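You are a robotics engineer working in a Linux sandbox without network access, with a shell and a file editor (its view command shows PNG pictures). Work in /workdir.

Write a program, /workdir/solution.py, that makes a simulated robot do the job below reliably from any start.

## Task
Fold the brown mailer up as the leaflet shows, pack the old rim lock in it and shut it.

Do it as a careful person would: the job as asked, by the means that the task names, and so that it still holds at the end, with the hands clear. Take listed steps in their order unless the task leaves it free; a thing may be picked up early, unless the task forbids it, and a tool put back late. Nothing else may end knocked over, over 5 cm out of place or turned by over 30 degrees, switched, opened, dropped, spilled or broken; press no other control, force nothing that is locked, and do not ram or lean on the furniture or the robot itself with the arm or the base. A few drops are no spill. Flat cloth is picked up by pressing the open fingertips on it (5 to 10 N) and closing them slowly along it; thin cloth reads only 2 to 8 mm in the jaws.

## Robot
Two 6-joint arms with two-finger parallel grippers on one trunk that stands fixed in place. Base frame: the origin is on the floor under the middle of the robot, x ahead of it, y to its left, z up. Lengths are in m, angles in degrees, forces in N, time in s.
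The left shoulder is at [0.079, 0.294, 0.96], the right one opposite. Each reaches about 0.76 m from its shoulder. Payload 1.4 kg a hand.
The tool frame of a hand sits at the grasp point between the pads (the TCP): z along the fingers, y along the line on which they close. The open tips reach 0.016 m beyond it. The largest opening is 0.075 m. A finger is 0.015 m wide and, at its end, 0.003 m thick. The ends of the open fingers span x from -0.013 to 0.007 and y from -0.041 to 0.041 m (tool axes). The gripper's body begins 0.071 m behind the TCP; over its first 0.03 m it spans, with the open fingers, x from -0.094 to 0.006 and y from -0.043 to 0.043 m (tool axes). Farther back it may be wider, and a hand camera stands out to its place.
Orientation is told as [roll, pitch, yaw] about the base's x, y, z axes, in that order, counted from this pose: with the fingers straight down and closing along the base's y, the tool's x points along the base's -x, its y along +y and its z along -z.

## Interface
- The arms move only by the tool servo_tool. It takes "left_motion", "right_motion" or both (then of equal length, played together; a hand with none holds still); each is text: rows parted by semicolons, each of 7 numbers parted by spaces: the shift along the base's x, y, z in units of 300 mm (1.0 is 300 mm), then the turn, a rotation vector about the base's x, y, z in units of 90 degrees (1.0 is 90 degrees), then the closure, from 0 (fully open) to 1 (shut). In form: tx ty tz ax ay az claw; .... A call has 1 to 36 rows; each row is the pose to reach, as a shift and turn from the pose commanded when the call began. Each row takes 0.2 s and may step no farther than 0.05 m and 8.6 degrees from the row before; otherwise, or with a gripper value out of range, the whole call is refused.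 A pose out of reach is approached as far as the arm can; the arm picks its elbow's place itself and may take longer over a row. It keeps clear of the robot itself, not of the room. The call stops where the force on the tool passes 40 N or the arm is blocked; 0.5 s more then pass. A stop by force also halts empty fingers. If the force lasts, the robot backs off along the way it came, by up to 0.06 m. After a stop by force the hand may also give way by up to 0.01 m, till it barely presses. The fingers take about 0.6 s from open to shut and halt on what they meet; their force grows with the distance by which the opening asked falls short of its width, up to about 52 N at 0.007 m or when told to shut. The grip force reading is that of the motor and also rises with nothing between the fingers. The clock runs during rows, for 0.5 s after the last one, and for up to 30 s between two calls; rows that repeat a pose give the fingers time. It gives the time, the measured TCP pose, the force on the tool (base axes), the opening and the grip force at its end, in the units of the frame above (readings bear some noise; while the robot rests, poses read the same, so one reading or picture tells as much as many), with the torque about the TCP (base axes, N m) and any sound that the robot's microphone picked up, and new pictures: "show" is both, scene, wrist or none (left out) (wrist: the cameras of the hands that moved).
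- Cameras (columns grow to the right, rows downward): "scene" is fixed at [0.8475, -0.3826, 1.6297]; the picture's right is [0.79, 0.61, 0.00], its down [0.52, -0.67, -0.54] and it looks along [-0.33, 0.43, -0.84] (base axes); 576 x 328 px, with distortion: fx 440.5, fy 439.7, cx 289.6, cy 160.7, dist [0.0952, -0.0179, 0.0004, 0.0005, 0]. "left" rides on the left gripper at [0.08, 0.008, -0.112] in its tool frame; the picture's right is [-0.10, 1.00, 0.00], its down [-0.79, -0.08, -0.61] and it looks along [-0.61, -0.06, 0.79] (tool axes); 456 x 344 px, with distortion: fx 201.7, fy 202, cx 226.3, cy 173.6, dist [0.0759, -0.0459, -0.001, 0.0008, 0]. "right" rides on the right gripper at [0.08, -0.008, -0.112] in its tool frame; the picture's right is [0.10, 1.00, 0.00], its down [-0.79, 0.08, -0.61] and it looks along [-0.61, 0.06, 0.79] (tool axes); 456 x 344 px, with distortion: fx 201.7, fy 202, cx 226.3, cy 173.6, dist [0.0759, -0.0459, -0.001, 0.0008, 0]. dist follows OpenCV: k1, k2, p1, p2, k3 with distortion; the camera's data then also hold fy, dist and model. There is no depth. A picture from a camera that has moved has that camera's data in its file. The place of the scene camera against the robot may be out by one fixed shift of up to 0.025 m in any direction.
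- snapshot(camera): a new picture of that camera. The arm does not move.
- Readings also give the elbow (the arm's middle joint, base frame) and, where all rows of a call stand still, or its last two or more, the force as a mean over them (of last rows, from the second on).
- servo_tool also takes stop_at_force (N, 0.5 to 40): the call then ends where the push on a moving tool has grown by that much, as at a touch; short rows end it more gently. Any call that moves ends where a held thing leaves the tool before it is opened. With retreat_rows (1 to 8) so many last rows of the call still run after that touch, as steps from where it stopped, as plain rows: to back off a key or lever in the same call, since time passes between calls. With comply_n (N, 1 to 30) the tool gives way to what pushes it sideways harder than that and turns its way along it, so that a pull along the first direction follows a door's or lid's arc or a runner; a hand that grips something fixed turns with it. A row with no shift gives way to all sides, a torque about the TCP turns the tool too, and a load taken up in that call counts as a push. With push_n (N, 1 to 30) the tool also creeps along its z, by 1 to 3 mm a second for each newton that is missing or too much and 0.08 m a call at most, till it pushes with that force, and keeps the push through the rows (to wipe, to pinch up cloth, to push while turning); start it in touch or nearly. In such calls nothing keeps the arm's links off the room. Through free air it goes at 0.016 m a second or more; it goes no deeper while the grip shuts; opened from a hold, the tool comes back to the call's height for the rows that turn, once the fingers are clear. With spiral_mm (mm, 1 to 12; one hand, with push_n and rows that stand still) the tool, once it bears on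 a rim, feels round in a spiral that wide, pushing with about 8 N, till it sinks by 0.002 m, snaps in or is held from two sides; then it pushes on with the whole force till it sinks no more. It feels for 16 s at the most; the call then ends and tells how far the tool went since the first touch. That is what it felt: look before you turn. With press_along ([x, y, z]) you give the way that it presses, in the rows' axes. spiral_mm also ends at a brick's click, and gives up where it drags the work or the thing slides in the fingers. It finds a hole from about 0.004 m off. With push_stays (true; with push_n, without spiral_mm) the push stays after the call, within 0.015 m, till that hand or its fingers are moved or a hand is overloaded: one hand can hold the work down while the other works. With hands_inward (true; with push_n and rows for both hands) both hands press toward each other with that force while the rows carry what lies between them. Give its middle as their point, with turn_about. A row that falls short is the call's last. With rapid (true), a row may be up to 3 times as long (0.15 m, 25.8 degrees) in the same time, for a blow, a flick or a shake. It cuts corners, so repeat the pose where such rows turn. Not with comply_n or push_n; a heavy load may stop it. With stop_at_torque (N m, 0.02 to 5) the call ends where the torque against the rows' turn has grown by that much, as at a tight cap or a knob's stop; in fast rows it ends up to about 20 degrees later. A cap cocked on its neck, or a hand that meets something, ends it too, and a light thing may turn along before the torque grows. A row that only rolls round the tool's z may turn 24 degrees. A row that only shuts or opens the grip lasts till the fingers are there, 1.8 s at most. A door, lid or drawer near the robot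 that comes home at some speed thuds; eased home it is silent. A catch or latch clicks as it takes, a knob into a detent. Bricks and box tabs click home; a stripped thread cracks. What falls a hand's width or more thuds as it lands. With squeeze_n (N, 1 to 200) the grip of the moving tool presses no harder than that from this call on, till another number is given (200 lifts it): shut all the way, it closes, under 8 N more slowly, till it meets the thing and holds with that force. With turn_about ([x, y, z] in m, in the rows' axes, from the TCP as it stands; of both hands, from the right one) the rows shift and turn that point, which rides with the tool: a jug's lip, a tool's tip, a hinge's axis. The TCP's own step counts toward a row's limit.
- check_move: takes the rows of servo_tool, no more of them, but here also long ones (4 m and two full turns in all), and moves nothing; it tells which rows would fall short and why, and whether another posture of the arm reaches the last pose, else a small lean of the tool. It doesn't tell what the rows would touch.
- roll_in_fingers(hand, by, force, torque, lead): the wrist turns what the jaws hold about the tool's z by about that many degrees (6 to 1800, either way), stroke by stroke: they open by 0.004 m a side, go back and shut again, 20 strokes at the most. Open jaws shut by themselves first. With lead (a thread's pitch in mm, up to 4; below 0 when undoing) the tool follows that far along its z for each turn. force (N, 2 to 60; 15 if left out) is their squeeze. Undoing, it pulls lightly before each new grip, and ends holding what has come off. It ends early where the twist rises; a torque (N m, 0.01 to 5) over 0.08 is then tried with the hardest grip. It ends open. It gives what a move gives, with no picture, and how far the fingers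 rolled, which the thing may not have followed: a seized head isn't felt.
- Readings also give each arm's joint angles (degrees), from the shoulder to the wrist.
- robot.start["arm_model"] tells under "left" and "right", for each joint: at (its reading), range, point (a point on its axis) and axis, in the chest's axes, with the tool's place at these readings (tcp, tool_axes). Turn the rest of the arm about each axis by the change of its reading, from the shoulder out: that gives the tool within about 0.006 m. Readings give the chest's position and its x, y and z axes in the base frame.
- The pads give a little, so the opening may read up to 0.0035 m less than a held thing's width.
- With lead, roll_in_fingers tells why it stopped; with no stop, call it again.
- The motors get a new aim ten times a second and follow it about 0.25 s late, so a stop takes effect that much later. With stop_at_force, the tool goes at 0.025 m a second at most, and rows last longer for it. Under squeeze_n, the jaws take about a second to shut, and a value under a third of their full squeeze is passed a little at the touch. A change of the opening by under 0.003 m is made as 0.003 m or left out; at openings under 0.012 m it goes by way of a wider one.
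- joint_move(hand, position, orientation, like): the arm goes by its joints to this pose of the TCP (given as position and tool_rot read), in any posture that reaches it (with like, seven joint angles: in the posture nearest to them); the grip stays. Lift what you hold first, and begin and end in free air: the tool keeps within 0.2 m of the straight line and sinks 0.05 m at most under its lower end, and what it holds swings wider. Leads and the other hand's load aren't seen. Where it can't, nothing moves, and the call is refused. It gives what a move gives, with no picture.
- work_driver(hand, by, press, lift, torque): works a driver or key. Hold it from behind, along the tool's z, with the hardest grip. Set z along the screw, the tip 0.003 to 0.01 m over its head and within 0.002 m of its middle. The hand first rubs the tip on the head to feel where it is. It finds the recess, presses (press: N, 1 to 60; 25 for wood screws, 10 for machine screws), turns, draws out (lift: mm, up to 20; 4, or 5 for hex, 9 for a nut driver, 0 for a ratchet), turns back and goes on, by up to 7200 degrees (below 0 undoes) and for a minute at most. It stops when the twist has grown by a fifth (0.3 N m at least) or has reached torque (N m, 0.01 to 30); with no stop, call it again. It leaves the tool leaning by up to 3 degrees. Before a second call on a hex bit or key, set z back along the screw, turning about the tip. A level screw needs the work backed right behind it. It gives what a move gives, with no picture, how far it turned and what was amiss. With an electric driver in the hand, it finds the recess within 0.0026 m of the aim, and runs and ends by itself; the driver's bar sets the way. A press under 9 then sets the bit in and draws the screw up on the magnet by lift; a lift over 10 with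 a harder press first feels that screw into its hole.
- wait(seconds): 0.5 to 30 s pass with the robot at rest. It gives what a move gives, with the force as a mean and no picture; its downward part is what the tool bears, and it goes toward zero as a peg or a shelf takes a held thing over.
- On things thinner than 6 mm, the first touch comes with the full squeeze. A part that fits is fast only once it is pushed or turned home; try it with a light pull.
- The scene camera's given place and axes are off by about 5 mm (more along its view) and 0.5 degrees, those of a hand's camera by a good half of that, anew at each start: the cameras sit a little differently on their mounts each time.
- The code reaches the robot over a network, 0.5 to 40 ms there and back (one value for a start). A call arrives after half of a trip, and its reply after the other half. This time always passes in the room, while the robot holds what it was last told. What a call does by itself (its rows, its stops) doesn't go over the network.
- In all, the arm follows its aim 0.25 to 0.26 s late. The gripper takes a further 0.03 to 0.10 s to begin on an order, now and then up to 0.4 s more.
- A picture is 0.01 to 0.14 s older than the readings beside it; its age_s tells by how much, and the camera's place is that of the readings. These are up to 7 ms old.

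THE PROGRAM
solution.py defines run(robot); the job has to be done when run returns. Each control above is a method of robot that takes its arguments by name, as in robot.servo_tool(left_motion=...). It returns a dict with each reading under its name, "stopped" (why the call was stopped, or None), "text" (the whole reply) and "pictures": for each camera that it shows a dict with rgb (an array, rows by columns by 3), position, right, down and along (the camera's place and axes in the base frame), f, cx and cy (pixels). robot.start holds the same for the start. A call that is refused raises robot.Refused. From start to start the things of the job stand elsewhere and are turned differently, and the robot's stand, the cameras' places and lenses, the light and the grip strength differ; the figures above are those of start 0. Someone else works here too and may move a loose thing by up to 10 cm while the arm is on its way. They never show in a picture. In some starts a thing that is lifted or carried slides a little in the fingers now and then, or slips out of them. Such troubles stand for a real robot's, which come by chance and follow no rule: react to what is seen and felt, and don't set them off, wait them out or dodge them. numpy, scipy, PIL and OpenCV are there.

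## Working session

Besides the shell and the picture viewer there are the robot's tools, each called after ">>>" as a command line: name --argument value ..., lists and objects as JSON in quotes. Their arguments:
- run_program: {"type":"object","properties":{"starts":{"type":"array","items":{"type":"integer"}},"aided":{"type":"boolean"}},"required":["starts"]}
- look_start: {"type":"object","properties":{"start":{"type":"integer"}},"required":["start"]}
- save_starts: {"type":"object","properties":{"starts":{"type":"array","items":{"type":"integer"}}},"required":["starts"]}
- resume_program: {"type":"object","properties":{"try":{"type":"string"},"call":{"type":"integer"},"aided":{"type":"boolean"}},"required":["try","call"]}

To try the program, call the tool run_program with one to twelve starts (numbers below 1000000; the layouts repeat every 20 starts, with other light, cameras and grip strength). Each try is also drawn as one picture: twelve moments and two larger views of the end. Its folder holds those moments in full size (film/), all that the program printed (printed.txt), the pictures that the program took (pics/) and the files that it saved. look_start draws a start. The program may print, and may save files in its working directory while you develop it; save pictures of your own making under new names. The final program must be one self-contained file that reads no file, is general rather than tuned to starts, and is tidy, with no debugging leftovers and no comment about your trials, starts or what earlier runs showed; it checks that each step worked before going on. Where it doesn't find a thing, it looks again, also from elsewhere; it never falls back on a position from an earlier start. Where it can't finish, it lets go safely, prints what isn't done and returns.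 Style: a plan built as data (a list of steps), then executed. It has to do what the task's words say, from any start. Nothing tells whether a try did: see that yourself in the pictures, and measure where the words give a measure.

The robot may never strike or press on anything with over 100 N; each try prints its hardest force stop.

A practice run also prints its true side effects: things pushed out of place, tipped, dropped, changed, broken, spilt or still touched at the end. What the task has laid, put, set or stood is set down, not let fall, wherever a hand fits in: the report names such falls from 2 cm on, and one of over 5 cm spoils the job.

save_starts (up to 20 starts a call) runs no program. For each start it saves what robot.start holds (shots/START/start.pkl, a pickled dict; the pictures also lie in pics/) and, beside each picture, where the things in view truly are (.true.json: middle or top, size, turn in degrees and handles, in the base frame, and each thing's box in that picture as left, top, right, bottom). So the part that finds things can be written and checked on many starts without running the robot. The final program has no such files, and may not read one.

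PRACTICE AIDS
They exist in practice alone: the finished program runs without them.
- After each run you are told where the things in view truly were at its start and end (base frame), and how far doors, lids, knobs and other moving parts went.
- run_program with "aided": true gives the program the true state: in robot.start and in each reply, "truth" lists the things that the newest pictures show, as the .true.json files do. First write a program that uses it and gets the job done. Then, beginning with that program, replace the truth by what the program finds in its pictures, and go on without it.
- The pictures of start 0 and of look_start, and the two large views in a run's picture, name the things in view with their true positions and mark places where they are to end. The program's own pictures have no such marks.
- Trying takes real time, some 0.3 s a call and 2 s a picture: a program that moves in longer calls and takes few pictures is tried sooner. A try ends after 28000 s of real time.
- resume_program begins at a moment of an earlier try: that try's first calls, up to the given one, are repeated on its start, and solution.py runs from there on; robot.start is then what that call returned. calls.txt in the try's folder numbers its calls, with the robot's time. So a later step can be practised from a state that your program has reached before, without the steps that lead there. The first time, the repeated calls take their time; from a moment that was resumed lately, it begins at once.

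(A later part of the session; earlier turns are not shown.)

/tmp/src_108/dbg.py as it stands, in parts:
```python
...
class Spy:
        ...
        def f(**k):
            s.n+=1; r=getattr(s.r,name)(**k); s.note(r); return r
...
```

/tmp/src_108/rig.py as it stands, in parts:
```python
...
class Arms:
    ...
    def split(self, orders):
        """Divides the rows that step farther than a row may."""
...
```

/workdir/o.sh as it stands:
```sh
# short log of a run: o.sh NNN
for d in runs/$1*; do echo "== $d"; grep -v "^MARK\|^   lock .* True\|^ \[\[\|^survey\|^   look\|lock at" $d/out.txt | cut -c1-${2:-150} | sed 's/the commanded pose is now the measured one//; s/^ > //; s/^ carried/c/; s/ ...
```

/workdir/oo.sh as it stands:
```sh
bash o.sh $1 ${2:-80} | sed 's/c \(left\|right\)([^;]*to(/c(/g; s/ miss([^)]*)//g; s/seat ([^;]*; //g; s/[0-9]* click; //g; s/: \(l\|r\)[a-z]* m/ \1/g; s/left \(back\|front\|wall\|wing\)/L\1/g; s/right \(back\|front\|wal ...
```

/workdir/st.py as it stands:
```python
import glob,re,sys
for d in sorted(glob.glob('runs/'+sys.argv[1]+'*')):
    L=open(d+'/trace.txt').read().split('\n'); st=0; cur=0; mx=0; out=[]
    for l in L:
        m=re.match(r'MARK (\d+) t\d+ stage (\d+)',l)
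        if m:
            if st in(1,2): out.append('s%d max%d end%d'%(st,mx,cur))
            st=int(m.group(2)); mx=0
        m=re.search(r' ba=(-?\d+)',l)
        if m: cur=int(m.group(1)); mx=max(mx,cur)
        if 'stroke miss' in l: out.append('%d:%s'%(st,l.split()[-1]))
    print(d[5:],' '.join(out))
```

>>> run_program --starts '[421,402,404,406,411,414,419,429]' --aided true

```text
start 421: the program ran to its end; ended at 1005 s after 651 calls; force stops 0; side effects: none; picture: runs/109_start421/film.png
truly, at the start (base frame, m): brown mailer middle [0.336, 0.317, 0.741], turned -9.0 degrees; old rim lock middle [0.599, 0.351, 0.75], turned -3.0 degrees; brown mailer inside top [0.336, 0.321, 0.743], turned -9.0 degrees; brown mailer left outer wall middle [0.225, 0.334, 0.741], turned to -0.0 degrees (shut 90.0, open 0.0); brown mailer left back ear middle [0.242, 0.405, 0.741], turned to 0.0 degrees (shut 90.0, open 0.0); brown mailer left wall top middle [0.198, 0.338, 0.741], turned to -0.0 degrees (shut 90.0, open 0.0); brown mailer back wall middle [0.347, 0.39, 0.741], turned to -0.0 degrees (shut 90.0, open 0.0); brown mailer left front ear middle [0.22, 0.262, 0.741], turned to -0.0 degrees (shut 90.0, open 0.0); brown mailer left inner wall middle [0.171, 0.342, 0.741], turned to 0.0 degrees (shut 90.0, open 0.0); brown mailer front wall middle [0.325, 0.245, 0.741], turned to 0.0 degrees (shut 90.0, open 0.0); brown mailer left lid wing middle [0.265, 0.476, 0.741], turned to 0.0 degrees (shut 90.0, open 0.0); brown mailer lid middle [0.358, 0.461, 0.741], turned to -0.0 degrees (shut 90.0, open 0.0); brown mailer right outer wall middle [0.447, 0.301, 0.741], turned to -0.0 degrees (shut 90.0, open 0.0); brown mailer right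 back ear middle [0.451, 0.373, 0.741], turned to 0.0 degrees (shut 90.0, open 0.0); brown mailer right front ear middle [0.43, 0.23, 0.741], turned to -0.0 degrees (shut 90.0, open 0.0); brown mailer right wall top middle [0.474, 0.297, 0.741], turned to 0.0 degrees (shut 90.0, open 0.0)
truly, at the end (base frame, m): brown mailer middle [0.354, 0.345, 0.741], turned -177.0 degrees; brown mailer inside top [0.354, 0.341, 0.743], turned -177.0 degrees; brown mailer right wall top middle [0.269, 0.341, 0.789], turned to 91.6 degrees (shut 90.0, open 0.0); brown mailer lid middle [0.354, 0.345, 0.787], turned to 91.5 degrees (shut 90.0, open 0.0); brown mailer right lid wing middle [0.277, 0.341, 0.77], turned to 88.6 degrees (shut 90.0, open 0.0); brown mailer right inner wall middle [0.273, 0.341, 0.766], turned to 87.5 degrees (shut 90.0, open 0.0); brown mailer right outer wall middle [0.266, 0.34, 0.766], turned to 89.4 degrees (shut 90.0, open 0.0); brown mailer front wall middle [0.351, 0.395, 0.765], turned to 89.2 degrees (shut 90.0, open 0.0); brown mailer tuck flap middle [0.351, 0.392, 0.764], turned to 87.9 degrees (shut 90.0, open 0.0); brown mailer back wall middle [0.357, 0.297, 0.766], turned to 91.3 degrees (shut 90.0, open 0.0); brown mailer left wall top middle [0.439, 0.35, 0.789], turned to 93.9 degrees (shut 90.0, open 0.0); brown mailer left lid wing middle [0.431, 0.349, 0.77], turned to 88.6 degrees (shut 90.0, open 0.0); brown mailer left inner wall middle [0.435, 0.35, 0.766], turned to 85.3 degrees (shut 90.0, open 0.0); brown mailer left outer wall middle [0.442, 0.35, 0.766], turned to 89.4 degrees (shut 90.0, open 0.0); mailer leaflet middle [0.368, 0.658, 0.873], turned -4.0 degrees
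truly, parts that move: brown mailer left outer wall turns from 90 (shut) to 0 (open) degrees: -0 at the start, -0 to 90.5 on the way, 89.4 at the end; brown mailer left back ear turns from 90 (shut) to 0 (open) degrees: 0 at the start, -78.9 to 156.1 on the way, 89.4 at the end; brown mailer left wall top turns from 90 (shut) to 0 (open) degrees: -0 at the start, -1 to 98.5 on the way, 93.9 at the end; brown mailer back wall turns from 90 (shut) to 0 (open) degrees: -0 at the start, -0 to 160.7 on the way, 91.3 at the end; brown mailer left front ear turns from 90 (shut) to 0 (open) degrees: -0 at the start, -0 to 157.2 on the way, 89.4 at the end; brown mailer left inner wall turns from 90 (shut) to 0 (open) degrees: 0 at the start, -1.1 to 112 on the way, 85.3 at the end; brown mailer front wall turns from 90 (shut) to 0 (open) degrees: 0 at the start, 0 to 107.7 on the way, 89.2 at the end; brown mailer left lid wing turns from 90 (shut) to 0 (open) degrees: 0 at the start, -1.4 to 149.6 on the way, 88.6 at the end

start 402: the program ran to its end; ended at 1246 s after 828 calls; force stops 0; side effects: none; picture: runs/109_start402/film.png
truly, at the start (base frame, m): brown mailer middle [0.259, 0.288, 0.741], turned -19.0 degrees; old rim lock middle [0.532, 0.282, 0.75], turned 160.0 degrees; brown mailer inside top [0.261, 0.291, 0.743], turned -19.0 degrees; brown mailer lid middle [0.308, 0.425, 0.741], turned to -0.0 degrees (shut 90.0, open 0.0); brown mailer back wall middle [0.284, 0.357, 0.741], turned to -0.0 degrees (shut 90.0, open 0.0); brown mailer right lid wing middle [0.397, 0.394, 0.741], turned to 0.0 degrees (shut 90.0, open 0.0); brown mailer right back ear middle [0.383, 0.32, 0.741], turned to 0.0 degrees (shut 90.0, open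 0.0); brown mailer tuck flap middle [0.331, 0.489, 0.741], turned to -0.0 degrees (shut 90.0, open 0.0); brown mailer right front ear middle [0.335, 0.184, 0.741], turned to -0.0 degrees (shut 90.0, open 0.0); brown mailer left lid wing middle [0.219, 0.457, 0.741], turned to 0.0 degrees (shut 90.0, open 0.0); brown mailer right outer wall middle [0.365, 0.25, 0.741], turned to -0.0 degrees (shut 90.0, open 0.0); brown mailer left back ear middle [0.183, 0.391, 0.741], turned to 0.0 degrees (shut 90.0, open 0.0); brown mailer front wall middle [0.235, 0.219, 0.741], turned to 0.0 degrees (shut 90.0, open 0.0); brown mailer right wall top middle [0.391, 0.241, 0.741], turned to 0.0 degrees (shut 90.0, open 0.0); brown mailer right inner wall middle [0.416, 0.232, 0.741], turned to 0.0 degrees (shut 90.0, open 0.0); mailer leaflet middle [0.258, 0.642, 0.873], turned -6.0 degrees
truly, at the end (base frame, m): brown mailer middle [0.357, 0.183, 0.741], turned -124.0 degrees; brown mailer inside top [0.36, 0.181, 0.743], turned -124.0 degrees; brown mailer right wall top middle [0.309, 0.112, 0.789], turned to 90.2 degrees (shut 90.0, open 0.0); brown mailer right lid wing middle [0.314, 0.118, 0.77], turned to 88.6 degrees (shut 90.0, open 0.0); brown mailer right outer wall middle [0.308, 0.109, 0.766], turned to 89.4 degrees (shut 90.0, open 0.0); brown mailer right inner wall middle [0.312, 0.115, 0.766], turned to 88.9 degrees (shut 90.0, open 0.0); brown mailer lid middle [0.357, 0.183, 0.787], turned to 91.4 degrees (shut 90.0, open 0.0); brown mailer back wall middle [0.397, 0.156, 0.766], turned to 91.4 degrees (shut 90.0, open 0.0); brown mailer front wall middle [0.315, 0.21, 0.765], turned to 89.2 degrees (shut 90.0, open 0.0); brown mailer tuck flap middle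 [0.317, 0.209, 0.764], turned to 88.0 degrees (shut 90.0, open 0.0); brown mailer left wall top middle [0.404, 0.254, 0.789], turned to 90.0 degrees (shut 90.0, open 0.0); brown mailer left inner wall middle [0.402, 0.251, 0.766], turned to 89.2 degrees (shut 90.0, open 0.0); brown mailer left outer wall middle [0.405, 0.257, 0.766], turned to 89.4 degrees (shut 90.0, open 0.0)
truly, parts that move: brown mailer lid turns from 90 (shut) to 0 (open) degrees: -0 at the start, -42.1 to 91.5 on the way, 91.4 at the end; brown mailer back wall turns from 90 (shut) to 0 (open) degrees: -0 at the start, -0 to 159.5 on the way, 91.4 at the end; brown mailer right lid wing turns from 90 (shut) to 0 (open) degrees: 0 at the start, 0 to 149.7 on the way, 88.6 at the end; brown mailer right back ear turns from 90 (shut) to 0 (open) degrees: 0 at the start, -74.9 to 155.9 on the way, 89.4 at the end; brown mailer tuck flap turns from 90 (shut) to 0 (open) degrees: -0 at the start, -0 to 117.7 on the way, 88 at the end; brown mailer right front ear turns from 90 (shut) to 0 (open) degrees: -0 at the start, -0 to 160.6 on the way, 89.4 at the end; brown mailer left lid wing turns from 90 (shut) to 0 (open) degrees: 0 at the start, -1.5 to 158.1 on the way, 94 at the end; brown mailer right outer wall turns from 90 (shut) to 0 (open) degrees: -0 at the start, -1.3 to 90.5 on the way, 89.4 at the end

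start 404: the program ran to its end; ended at 1145 s after 723 calls; force stops 0; side effects: none; picture: runs/109_start404/film.png
truly, at the start (base frame, m): brown mailer middle [0.292, 0.089, 0.741], turned -10.0 degrees; old rim lock middle [0.548, -0.125, 0.75], turned 168.0 degrees; brown mailer inside top [0.292, 0.093, 0.743], turned -10.0 degrees; brown mailer back wall middle [0.304, 0.162, 0.741], turned to -0.0 degrees (shut 90.0, open 0.0); brown mailer right back ear middle [0.408, 0.142, 0.741], turned to 0.0 degrees (shut 90.0, open 0.0); brown mailer right lid wing middle [0.409, 0.217, 0.741], turned to 0.0 degrees (shut 90.0, open 0.0); brown mailer lid middle [0.316, 0.232, 0.741], turned to -0.0 degrees (shut 90.0, open 0.0); brown mailer right outer wall middle [0.402, 0.07, 0.741], turned to -0.0 degrees (shut 90.0, open 0.0); brown mailer right wall top middle [0.429, 0.065, 0.741], turned to 0.0 degrees (shut 90.0, open 0.0); brown mailer tuck flap middle [0.328, 0.3, 0.741], turned to -0.0 degrees (shut 90.0, open 0.0); brown mailer right inner wall middle [0.455, 0.061, 0.741], turned to 0.0 degrees (shut 90.0, open 0.0); brown mailer left lid wing middle [0.224, 0.249, 0.741], turned to 0.0 degrees (shut 90.0, open 0.0); brown mailer left back ear middle [0.199, 0.178, 0.741], turned to 0.0 degrees (shut 90.0, open 0.0); brown mailer front wall middle [0.279, 0.017, 0.741], turned to 0.0 degrees (shut 90.0, open 0.0); brown mailer right front ear middle [0.384, 0.0, 0.741], turned to -0.0 degrees (shut 90.0, open 0.0); brown mailer left outer wall middle [0.181, 0.108, 0.741], turned to -0.0 degrees (shut 90.0, open 0.0)
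truly, at the end (base frame, m): brown mailer inside top [0.38, 0.084, 0.743], turned -117.0 degrees; brown mailer lid middle [0.377, 0.086, 0.787], turned to 91.5 degrees (shut 90.0, open 0.0); brown mailer left wall top middle [0.415, 0.162, 0.789], turned to 91.7 degrees (shut 90.0, open 0.0); brown mailer right wall top middle [0.337, 0.01, 0.789], turned to 93.5 degrees (shut 90.0, open 0.0); brown mailer front wall middle [0.332, 0.109, 0.765], turned to 89.2 degrees (shut 90.0, open 0.0); brown mailer tuck flap middle [0.335, 0.107, 0.764], turned to 88.0 degrees (shut 90.0, open 0.0); brown mailer back wall middle [0.42, 0.064, 0.766], turned to 91.3 degrees (shut 90.0, open 0.0); brown mailer left inner wall middle [0.414, 0.159, 0.766], turned to 87.5 degrees (shut 90.0, open 0.0); brown mailer right lid wing middle [0.341, 0.017, 0.77], turned to 88.6 degrees (shut 90.0, open 0.0); brown mailer left outer wall middle [0.417, 0.165, 0.766], turned to 89.4 degrees (shut 90.0, open 0.0); brown mailer right inner wall middle [0.339, 0.014, 0.766], turned to 85.7 degrees (shut 90.0, open 0.0); brown mailer right outer wall middle [0.336, 0.007, 0.766], turned to 89.4 degrees (shut 90.0, open 0.0); mailer leaflet middle [0.592, 0.34, 0.873], turned -51.0 degrees
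truly, parts that move: brown mailer back wall turns from 90 (shut) to 0 (open) degrees: -0 at the start, -0 to 160.9 on the way, 91.3 at the end; brown mailer right back ear turns from 90 (shut) to 0 (open) degrees: 0 at the start, -78.9 to 148.9 on the way, 89.4 at the end; brown mailer right lid wing turns from 90 (shut) to 0 (open) degrees: 0 at the start, -0.1 to 141 on the way, 88.6 at the end; brown mailer lid turns from 90 (shut) to 0 (open) degrees: -0 at the start, -44.1 to 91.5 on the way, 91.5 at the end; brown mailer right outer wall turns from 90 (shut) to 0 (open) degrees: -0 at the start, -0 to 90.5 on the way, 89.4 at the end; brown mailer right wall top turns from 90 (shut) to 0 (open) degrees: 0 at the start, 0 to 97.9 on the way, 93.5 at the end; brown mailer tuck flap turns from 90 (shut) to 0 (open) degrees: -0 at the start, -0.6 to 116.7 on the way, 88 at the end; brown mailer right inner wall turns from 90 (shut) to 0 (open) degrees: 0 at the start, 0 to 112.4 on the way, 85.7 at the end

start 406: the program ran to its end; ended at 1070 s after 662 calls; force stops 0; side effects: none; picture: runs/109_start406/film.png
truly, at the start (base frame, m): brown mailer middle [0.44, 0.061, 0.741], turned -20.0 degrees; old rim lock middle [0.625, -0.109, 0.75], turned -138.0 degrees; brown mailer inside top [0.441, 0.065, 0.743], turned -20.0 degrees; brown mailer left wall top middle [0.308, 0.109, 0.741], turned to -0.0 degrees (shut 90.0, open 0.0); brown mailer left outer wall middle [0.334, 0.1, 0.741], turned to -0.0 degrees (shut 90.0, open 0.0); brown mailer left inner wall middle [0.283, 0.118, 0.741], turned to 0.0 degrees (shut 90.0, open 0.0); brown mailer left back ear middle [0.365, 0.165, 0.741], turned to 0.0 degrees (shut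 90.0, open 0.0); brown mailer left front ear middle [0.315, 0.03, 0.741], turned to -0.0 degrees (shut 90.0, open 0.0); brown mailer left lid wing middle [0.401, 0.231, 0.741], turned to 0.0 degrees (shut 90.0, open 0.0); brown mailer front wall middle [0.415, -0.007, 0.741], turned to 0.0 degrees (shut 90.0, open 0.0); brown mailer back wall middle [0.465, 0.131, 0.741], turned to -0.0 degrees (shut 90.0, open 0.0); brown mailer lid middle [0.489, 0.198, 0.741], turned to -0.0 degrees (shut 90.0, open 0.0); brown mailer right front ear middle [0.515, -0.043, 0.741], turned to -0.0 degrees (shut 90.0, open 0.0); brown mailer right outer wall middle [0.546, 0.023, 0.741], turned to -0.0 degrees (shut 90.0, open 0.0); brown mailer tuck flap middle [0.513, 0.262, 0.741], turned to -0.0 degrees (shut 90.0, open 0.0); brown mailer right back ear middle [0.564, 0.093, 0.741], turned to 0.0 degrees (shut 90.0, open 0.0)
truly, at the end (base frame, m): brown mailer middle [0.453, 0.062, 0.741], turned 133.0 degrees; brown mailer inside top [0.45, 0.059, 0.743], turned 133.0 degrees; brown mailer right wall top middle [0.395, 0.124, 0.789], turned to 92.5 degrees (shut 90.0, open 0.0); brown mailer lid middle [0.452, 0.061, 0.787], turned to 91.4 degrees (shut 90.0, open 0.0); brown mailer right lid wing middle [0.4, 0.117, 0.77], turned to 91.1 degrees (shut 90.0, open 0.0); brown mailer right inner wall middle [0.397, 0.121, 0.766], turned to 86.6 degrees (shut 90.0, open 0.0); brown mailer right outer wall middle [0.392, 0.126, 0.766], turned to 89.4 degrees (shut 90.0, open 0.0); brown mailer front wall middle [0.489, 0.096, 0.765], turned to 89.1 degrees (shut 90.0, open 0.0); brown mailer tuck flap middle [0.487, 0.094, 0.764], turned to 88.1 degrees (shut 90.0, open 0.0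); brown mailer back wall middle [0.417, 0.028, 0.766], turned to 91.4 degrees (shut 90.0, open 0.0); brown mailer left wall top middle [0.511, -0.001, 0.79], turned to 88.6 degrees (shut 90.0, open 0.0); brown mailer left inner wall middle [0.508, 0.002, 0.766], turned to 90.6 degrees (shut 90.0, open 0.0); brown mailer left outer wall middle [0.513, -0.003, 0.766], turned to 89.4 degrees (shut 90.0, open 0.0); mailer leaflet middle [0.564, 0.433, 0.873], turned -35.0 degrees
truly, parts that move: brown mailer left wall top turns from 90 (shut) to 0 (open) degrees: -0 at the start, -0 to 98.4 on the way, 88.6 at the end; brown mailer left outer wall turns from 90 (shut) to 0 (open) degrees: -0 at the start, -0 to 90.2 on the way, 89.4 at the end; brown mailer left inner wall turns from 90 (shut) to 0 (open) degrees: 0 at the start, 0 to 111.3 on the way, 90.6 at the end; brown mailer left back ear turns from 90 (shut) to 0 (open) degrees: 0 at the start, -78.1 to 154.1 on the way, 89.4 at the end; brown mailer left front ear turns from 90 (shut) to 0 (open) degrees: -0 at the start, -0 to 159.5 on the way, 89.4 at the end; brown mailer left lid wing turns from 90 (shut) to 0 (open) degrees: 0 at the start, -0.2 to 148.3 on the way, 88.6 at the end; brown mailer front wall turns from 90 (shut) to 0 (open) degrees: 0 at the start, -0.4 to 115.3 on the way, 89.1 at the end; brown mailer back wall turns from 90 (shut) to 0 (open) degrees: -0 at the start, -0 to 160.5 on the way, 91.4 at the end

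start 411: the program ran to its end; ended at 1197 s after 773 calls; force stops 0; side effects: none; picture: runs/109_start411/film.png
truly, at the start (base frame, m): brown mailer middle [0.407, 0.002, 0.741], turned -49.0 degrees; old rim lock middle [0.64, -0.132, 0.75], turned 96.0 degrees; brown mailer inside top [0.41, 0.005, 0.743], turned -49.0 degrees; brown mailer left wall top middle [0.315, 0.107, 0.741], turned to -0.0 degrees (shut 90.0, open 0.0); brown mailer left inner wall middle [0.297, 0.127, 0.741], turned to 0.0 degrees (shut 90.0, open 0.0); brown mailer left outer wall middle [0.333, 0.087, 0.741], turned to -0.0 degrees (shut 90.0, open 0.0); brown mailer left back ear middle [0.391, 0.13, 0.741], turned to 0.0 degrees (shut 90.0, open 0.0); brown mailer left front ear middle [0.283, 0.034, 0.741], turned to -0.0 degrees (shut 90.0, open 0.0); brown mailer left lid wing middle [0.455, 0.17, 0.741], turned to 0.0 degrees (shut 90.0, open 0.0); brown mailer back wall middle [0.463, 0.051, 0.741], turned to -0.0 degrees (shut 90.0, open 0.0); brown mailer front wall middle [0.353, -0.046, 0.741], turned to 0.0 degrees (shut 90.0, open 0.0); brown mailer lid middle [0.517, 0.098, 0.741], turned to -0.0 degrees (shut 90.0, open 0.0); brown mailer right front ear middle [0.423, -0.125, 0.741], turned to -0.0 degrees (shut 90.0, open 0.0); brown mailer right outer wall middle [0.482, -0.082, 0.741], turned to -0.0 degrees (shut 90.0, open 0.0); brown mailer tuck flap middle [0.568, 0.143, 0.741], turned to -0.0 degrees (shut 90.0, open 0.0); brown mailer right wall top middle [0.5, -0.103, 0.741], turned to 0.0 degrees (shut 90.0, open 0.0)
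truly, at the end (base frame, m): brown mailer inside top [0.354, 0.179, 0.743], turned -129.0 degrees; brown mailer left wall top middle [0.405, 0.248, 0.79], turned to 86.2 degrees (shut 90.0, open 0.0); brown mailer lid middle [0.352, 0.181, 0.787], turned to 91.4 degrees (shut 90.0, open 0.0); brown mailer left lid wing middle [0.4, 0.241, 0.77], turned to 89.4 degrees (shut 90.0, open 0.0); brown mailer left inner wall middle [0.402, 0.245, 0.767], turned to 92.9 degrees (shut 90.0, open 0.0); brown mailer left outer wall middle [0.407, 0.25, 0.766], turned to 89.4 degrees (shut 90.0, open 0.0); brown mailer front wall middle [0.313, 0.213, 0.765], turned to 89.1 degrees (shut 90.0, open 0.0); brown mailer tuck flap middle [0.315, 0.211, 0.764], turned to 88.1 degrees (shut 90.0, open 0.0); brown mailer right wall top middle [0.298, 0.115, 0.789], turned to 92.9 degrees (shut 90.0, open 0.0); brown mailer right outer wall middle [0.296, 0.112, 0.766], turned to 89.4 degrees (shut 90.0, open 0.0); brown mailer right lid wing middle [0.303, 0.121, 0.77], turned to 88.9 degrees (shut 90.0, open 0.0); brown mailer right inner wall middle [0.3, 0.118, 0.766], turned to 86.3 degrees (shut 90.0, open 0.0); brown mailer back wall middle [0.389, 0.151, 0.766], turned to 91.5 degrees (shut 90.0, open 0.0); mailer leaflet middle [0.616, 0.404, 0.873], turned -42.0 degrees
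truly, parts that move: brown mailer left wall top turns from 90 (shut) to 0 (open) degrees: -0 at the start, -0 to 92.9 on the way, 86.2 at the end; brown mailer left inner wall turns from 90 (shut) to 0 (open) degrees: 0 at the start, 0 to 111.4 on the way, 92.9 at the end; brown mailer left outer wall turns from 90 (shut) to 0 (open) degrees: -0 at the start, -0 to 90 on the way, 89.4 at the end; brown mailer left back ear turns from 90 (shut) to 0 (open) degrees: 0 at the start, -78.6 to 154.5 on the way, 89.4 at the end; brown mailer left front ear turns from 90 (shut) to 0 (open) degrees: -0 at the start, -0 to 157.8 on the way, 89.4 at the end; brown mailer left lid wing turns from 90 (shut) to 0 (open) degrees: 0 at the start, -1.4 to 152.2 on the way, 89.4 at the end; brown mailer back wall turns from 90 (shut) to 0 (open) degrees: -0 at the start, -0 to 160.7 on the way, 91.5 at the end; brown mailer front wall turns from 90 (shut) to 0 (open) degrees: 0 at the start, -0.1 to 106 on the way, 89.1 at the end
roll the left side wall over: the side wall is not between the fingers

start 414: the program ran to its end; ended at 1118 s after 684 calls; force stops 0; side effects: none; picture: runs/109_start414/film.png
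truly, at the start (base frame, m): brown mailer middle [0.35, 0.228, 0.741], turned -24.0 degrees; old rim lock middle [0.609, -0.003, 0.75], turned -24.0 degrees; brown mailer inside top [0.351, 0.232, 0.743], turned -24.0 degrees; brown mailer left outer wall middle [0.247, 0.275, 0.741], turned to -0.0 degrees (shut 90.0, open 0.0); brown mailer left wall top middle [0.222, 0.286, 0.741], turned to -0.0 degrees (shut 90.0, open 0.0); brown mailer left back ear middle [0.282, 0.338, 0.741], turned to 0.0 degrees (shut 90.0, open 0.0); brown mailer left inner wall middle [0.198, 0.297, 0.741], turned to 0.0 degrees (shut 90.0, open 0.0); brown mailer left front ear middle [0.223, 0.206, 0.741], turned to -0.0 degrees (shut 90.0, open 0.0); brown mailer left lid wing middle [0.324, 0.401, 0.741], turned to 0.0 degrees (shut 90.0, open 0.0); brown mailer back wall middle [0.38, 0.296, 0.741], turned to -0.0 degrees (shut 90.0, open 0.0); brown mailer front wall middle [0.32, 0.162, 0.741], turned to 0.0 degrees (shut 90.0, open 0.0); brown mailer lid middle [0.409, 0.361, 0.741], turned to -0.0 degrees (shut 90.0, open 0.0); brown mailer tuck flap middle [0.437, 0.423, 0.741], turned to -0.0 degrees (shut 90.0, open 0.0); brown mailer right back ear middle [0.476, 0.251, 0.741], turned to 0.0 degrees (shut 90.0, open 0.0); brown mailer right outer wall middle [0.452, 0.182, 0.741], turned to -0.0 degrees (shut 90.0, open 0.0); brown mailer right front ear middle [0.417, 0.119, 0.741], turned to -0.0 degrees (shut 90.0, open 0.0)
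truly, at the end (base frame, m): brown mailer inside top [0.326, 0.185, 0.743], turned 153.0 degrees; brown mailer right wall top middle [0.252, 0.227, 0.789], turned to 90.2 degrees (shut 90.0, open 0.0); brown mailer lid middle [0.328, 0.188, 0.787], turned to 91.5 degrees (shut 90.0, open 0.0); brown mailer right lid wing middle [0.259, 0.223, 0.77], turned to 89.1 degrees (shut 90.0, open 0.0); brown mailer right inner wall middle [0.255, 0.226, 0.766], turned to 88.9 degrees (shut 90.0, open 0.0); brown mailer right outer wall middle [0.249, 0.229, 0.766], turned to 89.4 degrees (shut 90.0, open 0.0); brown mailer back wall middle [0.306, 0.145, 0.766], turned to 91.3 degrees (shut 90.0, open 0.0); brown mailer tuck flap middle [0.349, 0.231, 0.764], turned to 87.9 degrees (shut 90.0, open 0.0); brown mailer front wall middle [0.351, 0.233, 0.765], turned to 89.2 degrees (shut 90.0, open 0.0); brown mailer left wall top middle [0.404, 0.15, 0.789], turned to 91.4 degrees (shut 90.0, open 0.0); brown mailer left inner wall middle [0.401, 0.152, 0.766], turned to 87.7 degrees (shut 90.0, open 0.0); brown mailer left outer wall middle [0.407, 0.149, 0.766], turned to 89.4 degrees (shut 90.0, open 0.0)
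truly, parts that move: brown mailer left outer wall turns from 90 (shut) to 0 (open) degrees: -0 at the start, -0 to 90.4 on the way, 89.4 at the end; brown mailer left wall top turns from 90 (shut) to 0 (open) degrees: -0 at the start, -0 to 95.7 on the way, 91.4 at the end; brown mailer left back ear turns from 90 (shut) to 0 (open) degrees: 0 at the start, -77.3 to 149.5 on the way, 89.4 at the end; brown mailer left inner wall turns from 90 (shut) to 0 (open) degrees: 0 at the start, 0 to 112.7 on the way, 87.7 at the end; brown mailer left front ear turns from 90 (shut) to 0 (open) degrees: -0 at the start, -0 to 156.8 on the way, 89.4 at the end; brown mailer left lid wing turns from 90 (shut) to 0 (open) degrees: 0 at the start, -0.1 to 145.9 on the way, 88.6 at the end; brown mailer back wall turns from 90 (shut) to 0 (open) degrees: -0 at the start, -0 to 160.3 on the way, 91.3 at the end; brown mailer front wall turns from 90 (shut) to 0 (open) degrees: 0 at the start, 0 to 105.7 on the way, 89.2 at the end

start 419: the program ran to its end; ended at 1019 s after 604 calls; force stops 0; side effects: rim lock on the floor; picture: runs/109_start419/film.png
truly, at the start (base frame, m): brown mailer middle [0.311, 0.024, 0.741], turned -43.0 degrees; old rim lock middle [0.607, -0.176, 0.75], turned 1.0 degrees; brown mailer inside top [0.314, 0.027, 0.743], turned -43.0 degrees; brown mailer right front ear middle [0.339, -0.101, 0.741], turned to -0.0 degrees (shut 90.0, open 0.0); brown mailer left back ear middle [0.284, 0.15, 0.741], turned to 0.0 degrees (shut 90.0, open 0.0); brown mailer right outer wall middle [0.393, -0.053, 0.741], turned to -0.0 degrees (shut 90.0, open 0.0); brown mailer right wall top middle [0.413, -0.072, 0.741],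 turned to 0.0 degrees (shut 90.0, open 0.0); brown mailer front wall middle [0.261, -0.029, 0.741], turned to 0.0 degrees (shut 90.0, open 0.0); brown mailer left lid wing middle [0.344, 0.195, 0.741], turned to 0.0 degrees (shut 90.0, open 0.0); brown mailer back wall middle [0.362, 0.078, 0.741], turned to -0.0 degrees (shut 90.0, open 0.0); brown mailer right inner wall middle [0.432, -0.09, 0.741], turned to 0.0 degrees (shut 90.0, open 0.0); brown mailer left outer wall middle [0.23, 0.102, 0.741], turned to -0.0 degrees (shut 90.0, open 0.0); brown mailer left wall top middle [0.21, 0.12, 0.741], turned to -0.0 degrees (shut 90.0, open 0.0); brown mailer lid middle [0.411, 0.13, 0.741], turned to -0.0 degrees (shut 90.0, open 0.0); brown mailer left inner wall middle [0.191, 0.139, 0.741], turned to 0.0 degrees (shut 90.0, open 0.0); brown mailer left front ear middle [0.185, 0.045, 0.741], turned to -0.0 degrees (shut 90.0, open 0.0)
truly, at the end (base frame, m): brown mailer middle [0.376, 0.137, 0.198], turned -165.0 degrees; brown mailer inside top [0.379, 0.134, 0.198], turned -165.0 degrees
truly, parts that move: brown mailer right front ear turns from 90 (shut) to 0 (open) degrees: -0 at the start, -1 to 155.8 on the way, 89.4 at the end; brown mailer left back ear turns from 90 (shut) to 0 (open) degrees: 0 at the start, -76.9 to 145.4 on the way, 89.4 at the end; brown mailer right outer wall turns from 90 (shut) to 0 (open) degrees: -0 at the start, -0 to 90 on the way, 89.4 at the end; brown mailer right wall top turns from 90 (shut) to 0 (open) degrees: 0 at the start, 0 to 94.3 on the way, 88.1 at the end; brown mailer front wall turns from 90 (shut) to 0 (open) degrees: 0 at the start, 0 to 103.1 on the way, 90 at the end; brown mailer left lid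 wing turns from 90 (shut) to 0 (open) degrees: 0 at the start, 0 to 146.3 on the way, 86 at the end; brown mailer back wall turns from 90 (shut) to 0 (open) degrees: -0 at the start, -0 to 160.1 on the way, 88 at the end; brown mailer right inner wall turns from 90 (shut) to 0 (open) degrees: 0 at the start, 0 to 111.5 on the way, 91.1 at the end
fold the left wing in: no place to work within reach
fold the left wing in: no place to work within reach
fold the left wing in: no place to work within reach
fold the left wing in: no place to work within reach

start 429: the program ran to its end; ended at 1046 s after 687 calls; force stops 0; side effects: none; picture: runs/109_start429/film.png
truly, at the start (base frame, m): brown mailer middle [0.371, 0.319, 0.741], turned 46.0 degrees; old rim lock middle [0.599, 0.306, 0.75], turned 164.0 degrees; brown mailer inside top [0.368, 0.322, 0.743], turned 46.0 degrees; brown mailer left back ear middle [0.245, 0.294, 0.741], turned to 0.0 degrees (shut 90.0, open 0.0); brown mailer left lid wing middle [0.2, 0.354, 0.741], turned to 0.0 degrees (shut 90.0, open 0.0); brown mailer left outer wall middle [0.292, 0.239, 0.741], turned to -0.0 degrees (shut 90.0, open 0.0); brown mailer left wall top middle [0.273, 0.219, 0.741], turned to -0.0 degrees (shut 90.0, open 0.0); brown mailer back wall middle [0.318, 0.37, 0.741], turned to -0.0 degrees (shut 90.0, open 0.0); brown mailer left inner wall middle [0.254, 0.2, 0.741], turned to 0.0 degrees (shut 90.0, open 0.0); brown mailer lid middle [0.267, 0.421, 0.741], turned to -0.0 degrees (shut 90.0, open 0.0); brown mailer left front ear middle [0.348, 0.193, 0.741], turned to -0.0 degrees (shut 90.0, open 0.0); brown mailer tuck flap middle [0.218, 0.468, 0.741], turned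 to -0.0 degrees (shut 90.0, open 0.0); brown mailer front wall middle [0.423, 0.268, 0.741], turned to 0.0 degrees (shut 90.0, open 0.0); brown mailer right back ear middle [0.393, 0.445, 0.741], turned to 0.0 degrees (shut 90.0, open 0.0); brown mailer right lid wing middle [0.332, 0.489, 0.741], turned to 0.0 degrees (shut 90.0, open 0.0); brown mailer right outer wall middle [0.449, 0.399, 0.741], turned to -0.0 degrees (shut 90.0, open 0.0)
truly, at the end (base frame, m): brown mailer middle [0.38, 0.201, 0.741], turned -133.0 degrees; brown mailer inside top [0.383, 0.198, 0.743], turned -133.0 degrees; brown mailer lid middle [0.381, 0.201, 0.787], turned to 91.4 degrees (shut 90.0, open 0.0); brown mailer right wall top middle [0.322, 0.139, 0.789], turned to 89.8 degrees (shut 90.0, open 0.0); brown mailer front wall middle [0.344, 0.235, 0.765], turned to 89.1 degrees (shut 90.0, open 0.0); brown mailer tuck flap middle [0.346, 0.233, 0.764], turned to 88.1 degrees (shut 90.0, open 0.0); brown mailer right lid wing middle [0.327, 0.144, 0.77], turned to 88.6 degrees (shut 90.0, open 0.0); brown mailer left wall top middle [0.439, 0.263, 0.789], turned to 94.1 degrees (shut 90.0, open 0.0); brown mailer right inner wall middle [0.324, 0.142, 0.766], turned to 89.4 degrees (shut 90.0, open 0.0); brown mailer right outer wall middle [0.32, 0.136, 0.766], turned to 89.4 degrees (shut 90.0, open 0.0); brown mailer back wall middle [0.416, 0.167, 0.766], turned to 91.4 degrees (shut 90.0, open 0.0); brown mailer left lid wing middle [0.433, 0.257, 0.77], turned to 88.9 degrees (shut 90.0, open 0.0); brown mailer left inner wall middle [0.436, 0.26, 0.766], turned to 85.1 degrees (shut 90.0, open 0.0); brown mailer left outer wall middle [0.441, 0.265, 0.766], turned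 to 89.4 degrees (shut 90.0, open 0.0)
truly, parts that move: brown mailer left back ear turns from 90 (shut) to 0 (open) degrees: 0 at the start, -78.9 to 153.1 on the way, 89.4 at the end; brown mailer left lid wing turns from 90 (shut) to 0 (open) degrees: 0 at the start, -1.4 to 151.6 on the way, 88.9 at the end; brown mailer left outer wall turns from 90 (shut) to 0 (open) degrees: -0 at the start, -0 to 90 on the way, 89.4 at the end; brown mailer left wall top turns from 90 (shut) to 0 (open) degrees: -0 at the start, -0 to 98.3 on the way, 94.1 at the end; brown mailer back wall turns from 90 (shut) to 0 (open) degrees: -0 at the start, -0 to 161 on the way, 91.4 at the end; brown mailer left inner wall turns from 90 (shut) to 0 (open) degrees: 0 at the start, 0 to 110.6 on the way, 85.1 at the end; brown mailer lid turns from 90 (shut) to 0 (open) degrees: -0 at the start, -44.6 to 91.4 on the way, 91.4 at the end; brown mailer left front ear turns from 90 (shut) to 0 (open) degrees: -0 at the start, -0 to 157.3 on the way, 89.4 at the end
break the back crease: stopped in row 1 (right hand): the arm was blocked (hand on something outside); the commanded pose is now the measured one
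```

```bash
cd /workdir; bash oo.sh 109 | cut -c1-1500; tail -42 runs/109_start419/out.txt | cut -c1-160
```

```text
== runs/109_start402
c(309 198 -14); c(332 146 1); crease r25 0/3; front wall r25 0/3; front wall r25 1/3; c(317 163 -8); back wall l12 6/14; c(365 258 -94); Lback l25 5/13; Rback r11 5/10; c(377 205 -94); Lfront l23 7/5; c(392 211 -63); Rfront r25 1/0; c(383 180 -93); Lwall l24 4/8; Rwall r10 4/10; c(340 258 72); pack l25 2/2; Lwing r16 3/0; Lwing r12 3/0; c(363 182 238); Rwing r20 2/8; tuck flap r25 7/0; shut r25 7/None; 793 stopped in row 2 (right hand): the held thing left the tool;  the command; press home l25 0/None; END t1246 real2485 [] ; 
== runs/109_start404
c(312 88 -27); c(305 75 -37); c(308 -59 -37); c(346 -94 -44); crease r11 3/3; front wall r9 3/3; c(348 32 4); back wall l25 6/0; c(324 22 123); Lback r25 0/4; Lfront r25 3/4; c(401 78 272); Rback r25 5/0; Rfront r17 6/9; Rwall r11 1/1; Lwall l11 1/13; pack r25 1/0; Rwing r25 3/1; c(378 78 243); Lwing l25 5/4; tuck flap r25 5/0; shut r25 7/None; press home l25 0/None; END t1145 real2348 [] ; 
== runs/109_start406
c(396 41 -35); c(375 11 -18); crease r18 23/3; front wall r17 23/3; c(482 3 19); back wall l25 20/12; Lback l15 1/17; c(443 65 -86); Rfront r25 0/9; Rback r25 5/0; Lfront l25 6/19; Rwall r25 0/10; Lwall l25 4/13; pack r25 7/6; c(460 83 91); Lwing r25 0/3; Rwing l25 1/1; c(455 61 134); tuck flap l25 5/0; shut l25 5/None; press home l25 0/None; END t1070 real2217 [] ; 
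== runs/109_start411
c(382 -77 -34); crease r21 23/3; front wall r25 33/3; back wall l25 18/26; back wall l20 12/24; c(466 -74 -84); Rfront r25 0/9; Lback l25 5/4; Lfront l25 6/5; Rback r14 5/0; Rwall r25 0/10; Lwall l24 1/13; TROUBLE 454 the side wall is not between the fingers; Lwall l25 4/13; c(465 1 -69); bring within reach r25 27/None; bring within reach r25 36/None; bring within reach r25 33/None; pack r13 9/9; c(358 174 -129); Lwing l22 5/4; Rwing r22 0/9; tuck flap r25 7/0; shut r23 7/None; press home l25 16/None; END t1197 real2384 [] ; 
== runs/109_start414
lock 27 False cov0.00 (-6 5 1); c(324 172 -34); c(326 161 -19); c(324 133 -33); c(351 0 -35); crease r24 3/3; front wall r23 3/3; back wall l25 18/26; c(454 20 -85); Rfront r25 1/0; Lback l25 5/4; Rback r25 5/0; Lfront l24 6/19; Rwall r25 0/10; Lwall l25 1/13; c(323 188 -114); pack l25 6/6; Lwing l25 3/4; Rwing r16 0/0; c(322 186 -206); tuck flap l25 4/0; shut l25 4/None; press home l25 0/None; END t1118 real2333 [] ; 
== runs/109_start419
c(356 -94 -43); c(355 -138 -38); crease r25 3/21; front wall r15 2/21; back wall l17 18/2; c(444 -131 -89); Rfront r25 0/17; Lback l25 5/4; Lfront l25 7/12; Lfront l25 5/5; Lfront l25 6/19; c(444 101 -85); Rback r25 5/0; Rwall r25 1/10; Lwall l9 3/5; pack r25 5/4; c(372 -178 -56); Lwing l25 0/6; 576 thud, thud; 577 thud; TROUBLE 583 no place to work within reach; TROUBLE 589 no place to work within reach; TROUBLE 595 no place to work within reach; TROUBLE 601 no place to work within reach; END t1019 real2157 ['Lwing in', 'fold the Rwing in'] li-34 tu-; 
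== runs/109_start421
c(334 216 -8); crease r25 0/3; front wall r25 0/3; back wall l10 6/40; c(385 262 -86); Rback r25 5/18; Rfront r25 7/10; Lback l25 5/8; Lfront l23 7/8; Rwall r19 2/10; c(448 242 -85); Lwall l22 3/8; c(333 341 97); pack l25 5/4; Lwing r25 0/2; c(331 345 232); Rwing r25 0/9; c(350 341 186); tuck flap l25 4/0; shut l25 4/None; press home l25 0/None; END t1005 real2143 [] ; 
== runs/109_start429
c(346 246 46); c(348 227 26); 99 stopped in row 1 (right hand): the arm was blocked (hand on something out; TROUBLE 99 stopped in row 1 (right hand): the arm was blocked (hand on something; crease r11 20/3; front wall r11 20/3; c(368 174 17); back wall l21 6/0; c(393 222 -89); Rback r25 5/0; Rfront r25 6/17; Lback l25 5/5; Lfront l25 7/5; Rwall r23 3/10; Lwall l22 4/13; c(360 290 -253); pack l25 5/4; Lwing r25 0/3; c(383 193 -132); Rwing r19 2/8; tuck flap r24 7/0; shut r22 7/None; 666 stopped in row 2 (right hand): the held thing left the tool;  the command; press home l25 0/None; END t1046 real2216 [] ; 
109_start402 s1 max36 end15
109_start404 s1 max45 end19 s2 max13 end13
109_start406 s1 max44 end13 s2 max15 end15
109_start411 s1 max43 end12 s2 max14 end14
109_start414 s1 max46 end20
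109_start419 s1 max40 end15
109_start421 1:7 s1 max36 end15
109_start429 s1 max42 end16
   look 456 err(-2 0 0) cov0.99 lfe 90/102
   look 464 err(0 0 -1) cov0.98 lfe 90/102
    472 heard: click
MARK 486 t799 stage 7
   lock 489 True cov0.64 (-6 0 0)
 > pack the lock: right m25 opt 5/4
   lock 493 True cov0.70 (-3 1 2)
    497 lock at (611 -174 821) 0.0
    498 lock at (447 101 829) 93.0
    505 lock at (446 99 824) 93.0
    506 lock at (447 99 753) 93.0
MARK 515 t830 stage 8
  seat (-3 0 12)179
    525 lock at (365 -176 753) 124.0
 carried right(25 -50 31) 16 to(372 -178 -56) miss(-6 -2 1)
 > fold the left wing in: left m25 opt 0/6
    544 lock at (355 -197 751) 125.0
   look 549 err(0 -3 0) cov0.99 li -0/-9 tilt -0/8
    555 lock at (353 -201 751) 128.0
    575 lock at (329 -241 725) 134.0
    576 lock at (326 -240 23) 140.0
    576 heard: thud, thud
    577 lock at (281 -257 10) 85.0
    577 heard: thud
   look 580 err(174 297 120) cov0.97 tilt -0/89
MARK 580 t934 stage 8
  seat (194 356 -188)-110
   look 583 err(292 138 108) cov1.00 tilt -0/89
TROUBLE 583 no place to work within reach
MARK 586 t958 stage 8
  seat (194 356 -188)-110
   look 589 err(276 183 118) cov0.90 tilt -0/89
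TROUBLE 589 no place to work within reach
MARK 592 t978 stage 8
  seat (194 356 -188)-110
   look 595 err(275 192 119) cov0.92 tilt -0/89
TROUBLE 595 no place to work within reach
MARK 598 t999 stage 8
  seat (194 356 -188)-110
   look 601 err(276 191 120) cov0.92 tilt -0/89
TROUBLE 601 no place to work within reach
END t1019 real2157 ['fold the left wing in', 'fold the right wing in'] li-34 tu-0 rw-1
```

```bash
cd /workdir && head -3 runs/109_start419/out.txt | cut -c1-200; bash tr.sh 109_start419 516 580; ls runs/109_start419/looks | tail -14 | tr '\n' ' '; sed -n 303,322p src/job.py; python - <<'E'
import cv2,numpy as np,glob
fs=[f for f in sorted(glob.glob('/workdir/runs/109_start419/looks/*.jpg')) if 530<int(f.split('/')[-1][:4])<560]
print(fs); cv2.imwrite('/tmp/m.png',np.vstack([cv2.imread(f) for f in fs[-3:]]))
E
```

```text
MARK 0 t0 stage 0
   lock 3 True cov0.65 (-5 -1 0)
    4 lock at (607 -176 750) 1.0
516 (448 96 -86) |l(-166 -105 270) e(0 -1 1) w75 
517 |r(24 -52 90) e(-1 -2 0) w75
521 |r(24 -52 32) e(0 -1 1) w75
522 |r(24 -52 32) e(0 -1 1) w75
523 (446 96 -86) |r(25 -51 29) e(1 -2 -2) w3 
524 |r(25 -51 29) e(1 -2 -2) w3
525 (366 -180 -55) |r(27 -51 29) e(0 -7 -2) w3 
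526 |r(26 -51 29) e(0 -7 -2) w3
527 |r(27 -50 29) e(0 -7 -2) w3
528 |r(26 -50 29) e(-1 -6 -2) w3
529 |r(26 -50 29) e(0 -6 -2) w3
530 |r(26 -49 29) e(0 -5 -2) w3
531 |r(27 -50 29) e(1 -1 -1) w3
532 |r(27 -50 29) e(0 -1 -1) w75
533 |r(26 -45 92) e(-1 -1 2) w75
534 |r(-19 -75 334) e(1 -3 1) w75
538 |r(44 94 211) e(-1 0 0) w75
542 |r(43 80 122) e(-2 -1 -1) w75
543 |r(44 51 127) e(0 1 1) w75 li=-17
544 (368 -179 -55) |r(43 44 126) e(-1 -3 0) w2 li=-9 tilt=8
545 |r(43 44 125) e(-1 -4 -1) w2
546 |l(-143 107 164) e(-1 -1 -2) w0 ba=90
550 |l(-94 105 105) e(0 0 -1) w0
551 (367 -180 -54) |l(-103 46 107) e(0 -4 1) w0 |r(43 44 125) e(-2 -4 -1) w2 lw=13
552 |l(-103 46 106) e(0 -3 0) w0
553 |l(-103 47 106) e(0 -3 0) w0
554 (366 -182 -53) |l(-103 39 107) e(1 4 1) w0 |r(41 44 125) e(-3 -5 -1) w2 lw=23
555 |l(-103 38 107) e(1 3 1) w0
556 (365 -182 -53) |l(-102 38 107) e(1 2 1) w0 
557 (365 -183 -52) |l(-92 36 105) e(-1 9 -1) w0 |r(42 44 125) e(-3 -6 -1) w2 lw=36
558 (364 -183 -52) |l(-91 35 105) e(0 8 -1) w0 
559 (364 -184 -52) |l(-92 34 105) e(0 5 -1) w0 lw=40
560 |l(-92 24 105) e(-1 -4 -1) w0 lw=56
561 (365 -184 -52) |l(-93 21 105) e(-1 -6 -1) w0 lw=58
562 (366 -184 -53) |l(-80 18 103) e(-3 -4 -3) w0 |r(40 44 124) e(-3 -7 -2) w2 lw=88
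563 |l(-80 18 104) e(-3 -4 -2) w0
564 |l(-80 19 103) e(-3 -2 -3) w0
565 |l(-80 20 103) e(-3 -2 -3) w0
566 |l(-77 22 105) e(0 0 -1) w0 lw=94
567 (366 -185 -54) |l(-69 25 104) e(-2 1 -2) w0 |r(39 45 124) e(-2 -7 -2) w2 lw=123
568 |l(-69 25 104) e(-2 1 -2) w0
569 (366 -185 -55) |l(-63 28 103) e(-3 0 -3) w0 |r(39 45 123) e(-1 -7 -3) w2 lw=143 tilt=6
570 |l(-61 28 105) e(-1 0 -1) w0 lw=146
571 |l(-61 28 105) e(-1 0 -1) w0
572 (367 -185 -55) |l(-148 22 193) e(1 0 2) w0 |r(40 46 123) e(0 -6 -3) w2 lw=86
573 |l(-206 104 258) e(0 0 2) w75
574 |r(42 45 124) e(2 -1 1) w2
575 (340 -220 -46) |r(39 74 122) e(-1 -8 -1) w75 ba=88 li=-34 tu=-0 tilt=26
576 (364 -133 -41) |r(100 47 211) e(0 -2 -1) w75 tilt=98
577 (376 137 -165) |r(165 245 258) e(1 1 1) w75 tilt=89
0486.jpg 0489L.jpg 0493L.jpg 0501.jpg 0515.jpg 0520.jpg 0537.jpg 0541.jpg 0549.jpg 0580.jpg 0583.jpg 0589.jpg 0595.jpg 0601.jpg         self.arms.go({arm: self.arms.where(arm) for arm in options})
        for arm, option in options.items():
            if option.ways[1].gap:
                self.arms.grip(arm, option.ways[1].gap)
        self.do({arm: option.ways[1::-1] for arm, option in options.items()})
        self.mailer.bend(self.sprung)
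        self.sprung, self.busy = {}, set()
        for arm in options:
            self.perch(arm)

    def drag(self, ways, route, load=0.0):
        """Takes each hand's waypoint along a route of poses, pushing on against the table's friction."""
        paths = {}
        for arm, way in ways.items():
            path, drag = [way.on(pose) for pose in (self.frame[arm], *route)], FRICTION * (load - way.push[2])
            pushes = [way.push + drag * unit(b.at - a.at) for a, b in zip(path, path[1:])]
            paths[arm] = [each.but(push=push) for each, push in zip(path, pushes + pushes[-1:])]
            self.frame[arm] = route[-1]
        self.arms.go(paths, step=15 if drag else 25, lead=0.07)
        for arm in paths if drag else ():
['/workdir/runs/109_start419/looks/0537.jpg', '/workdir/runs/109_start419/looks/0541.jpg', '/workdir/runs/109_start419/looks/0549.jpg']
```

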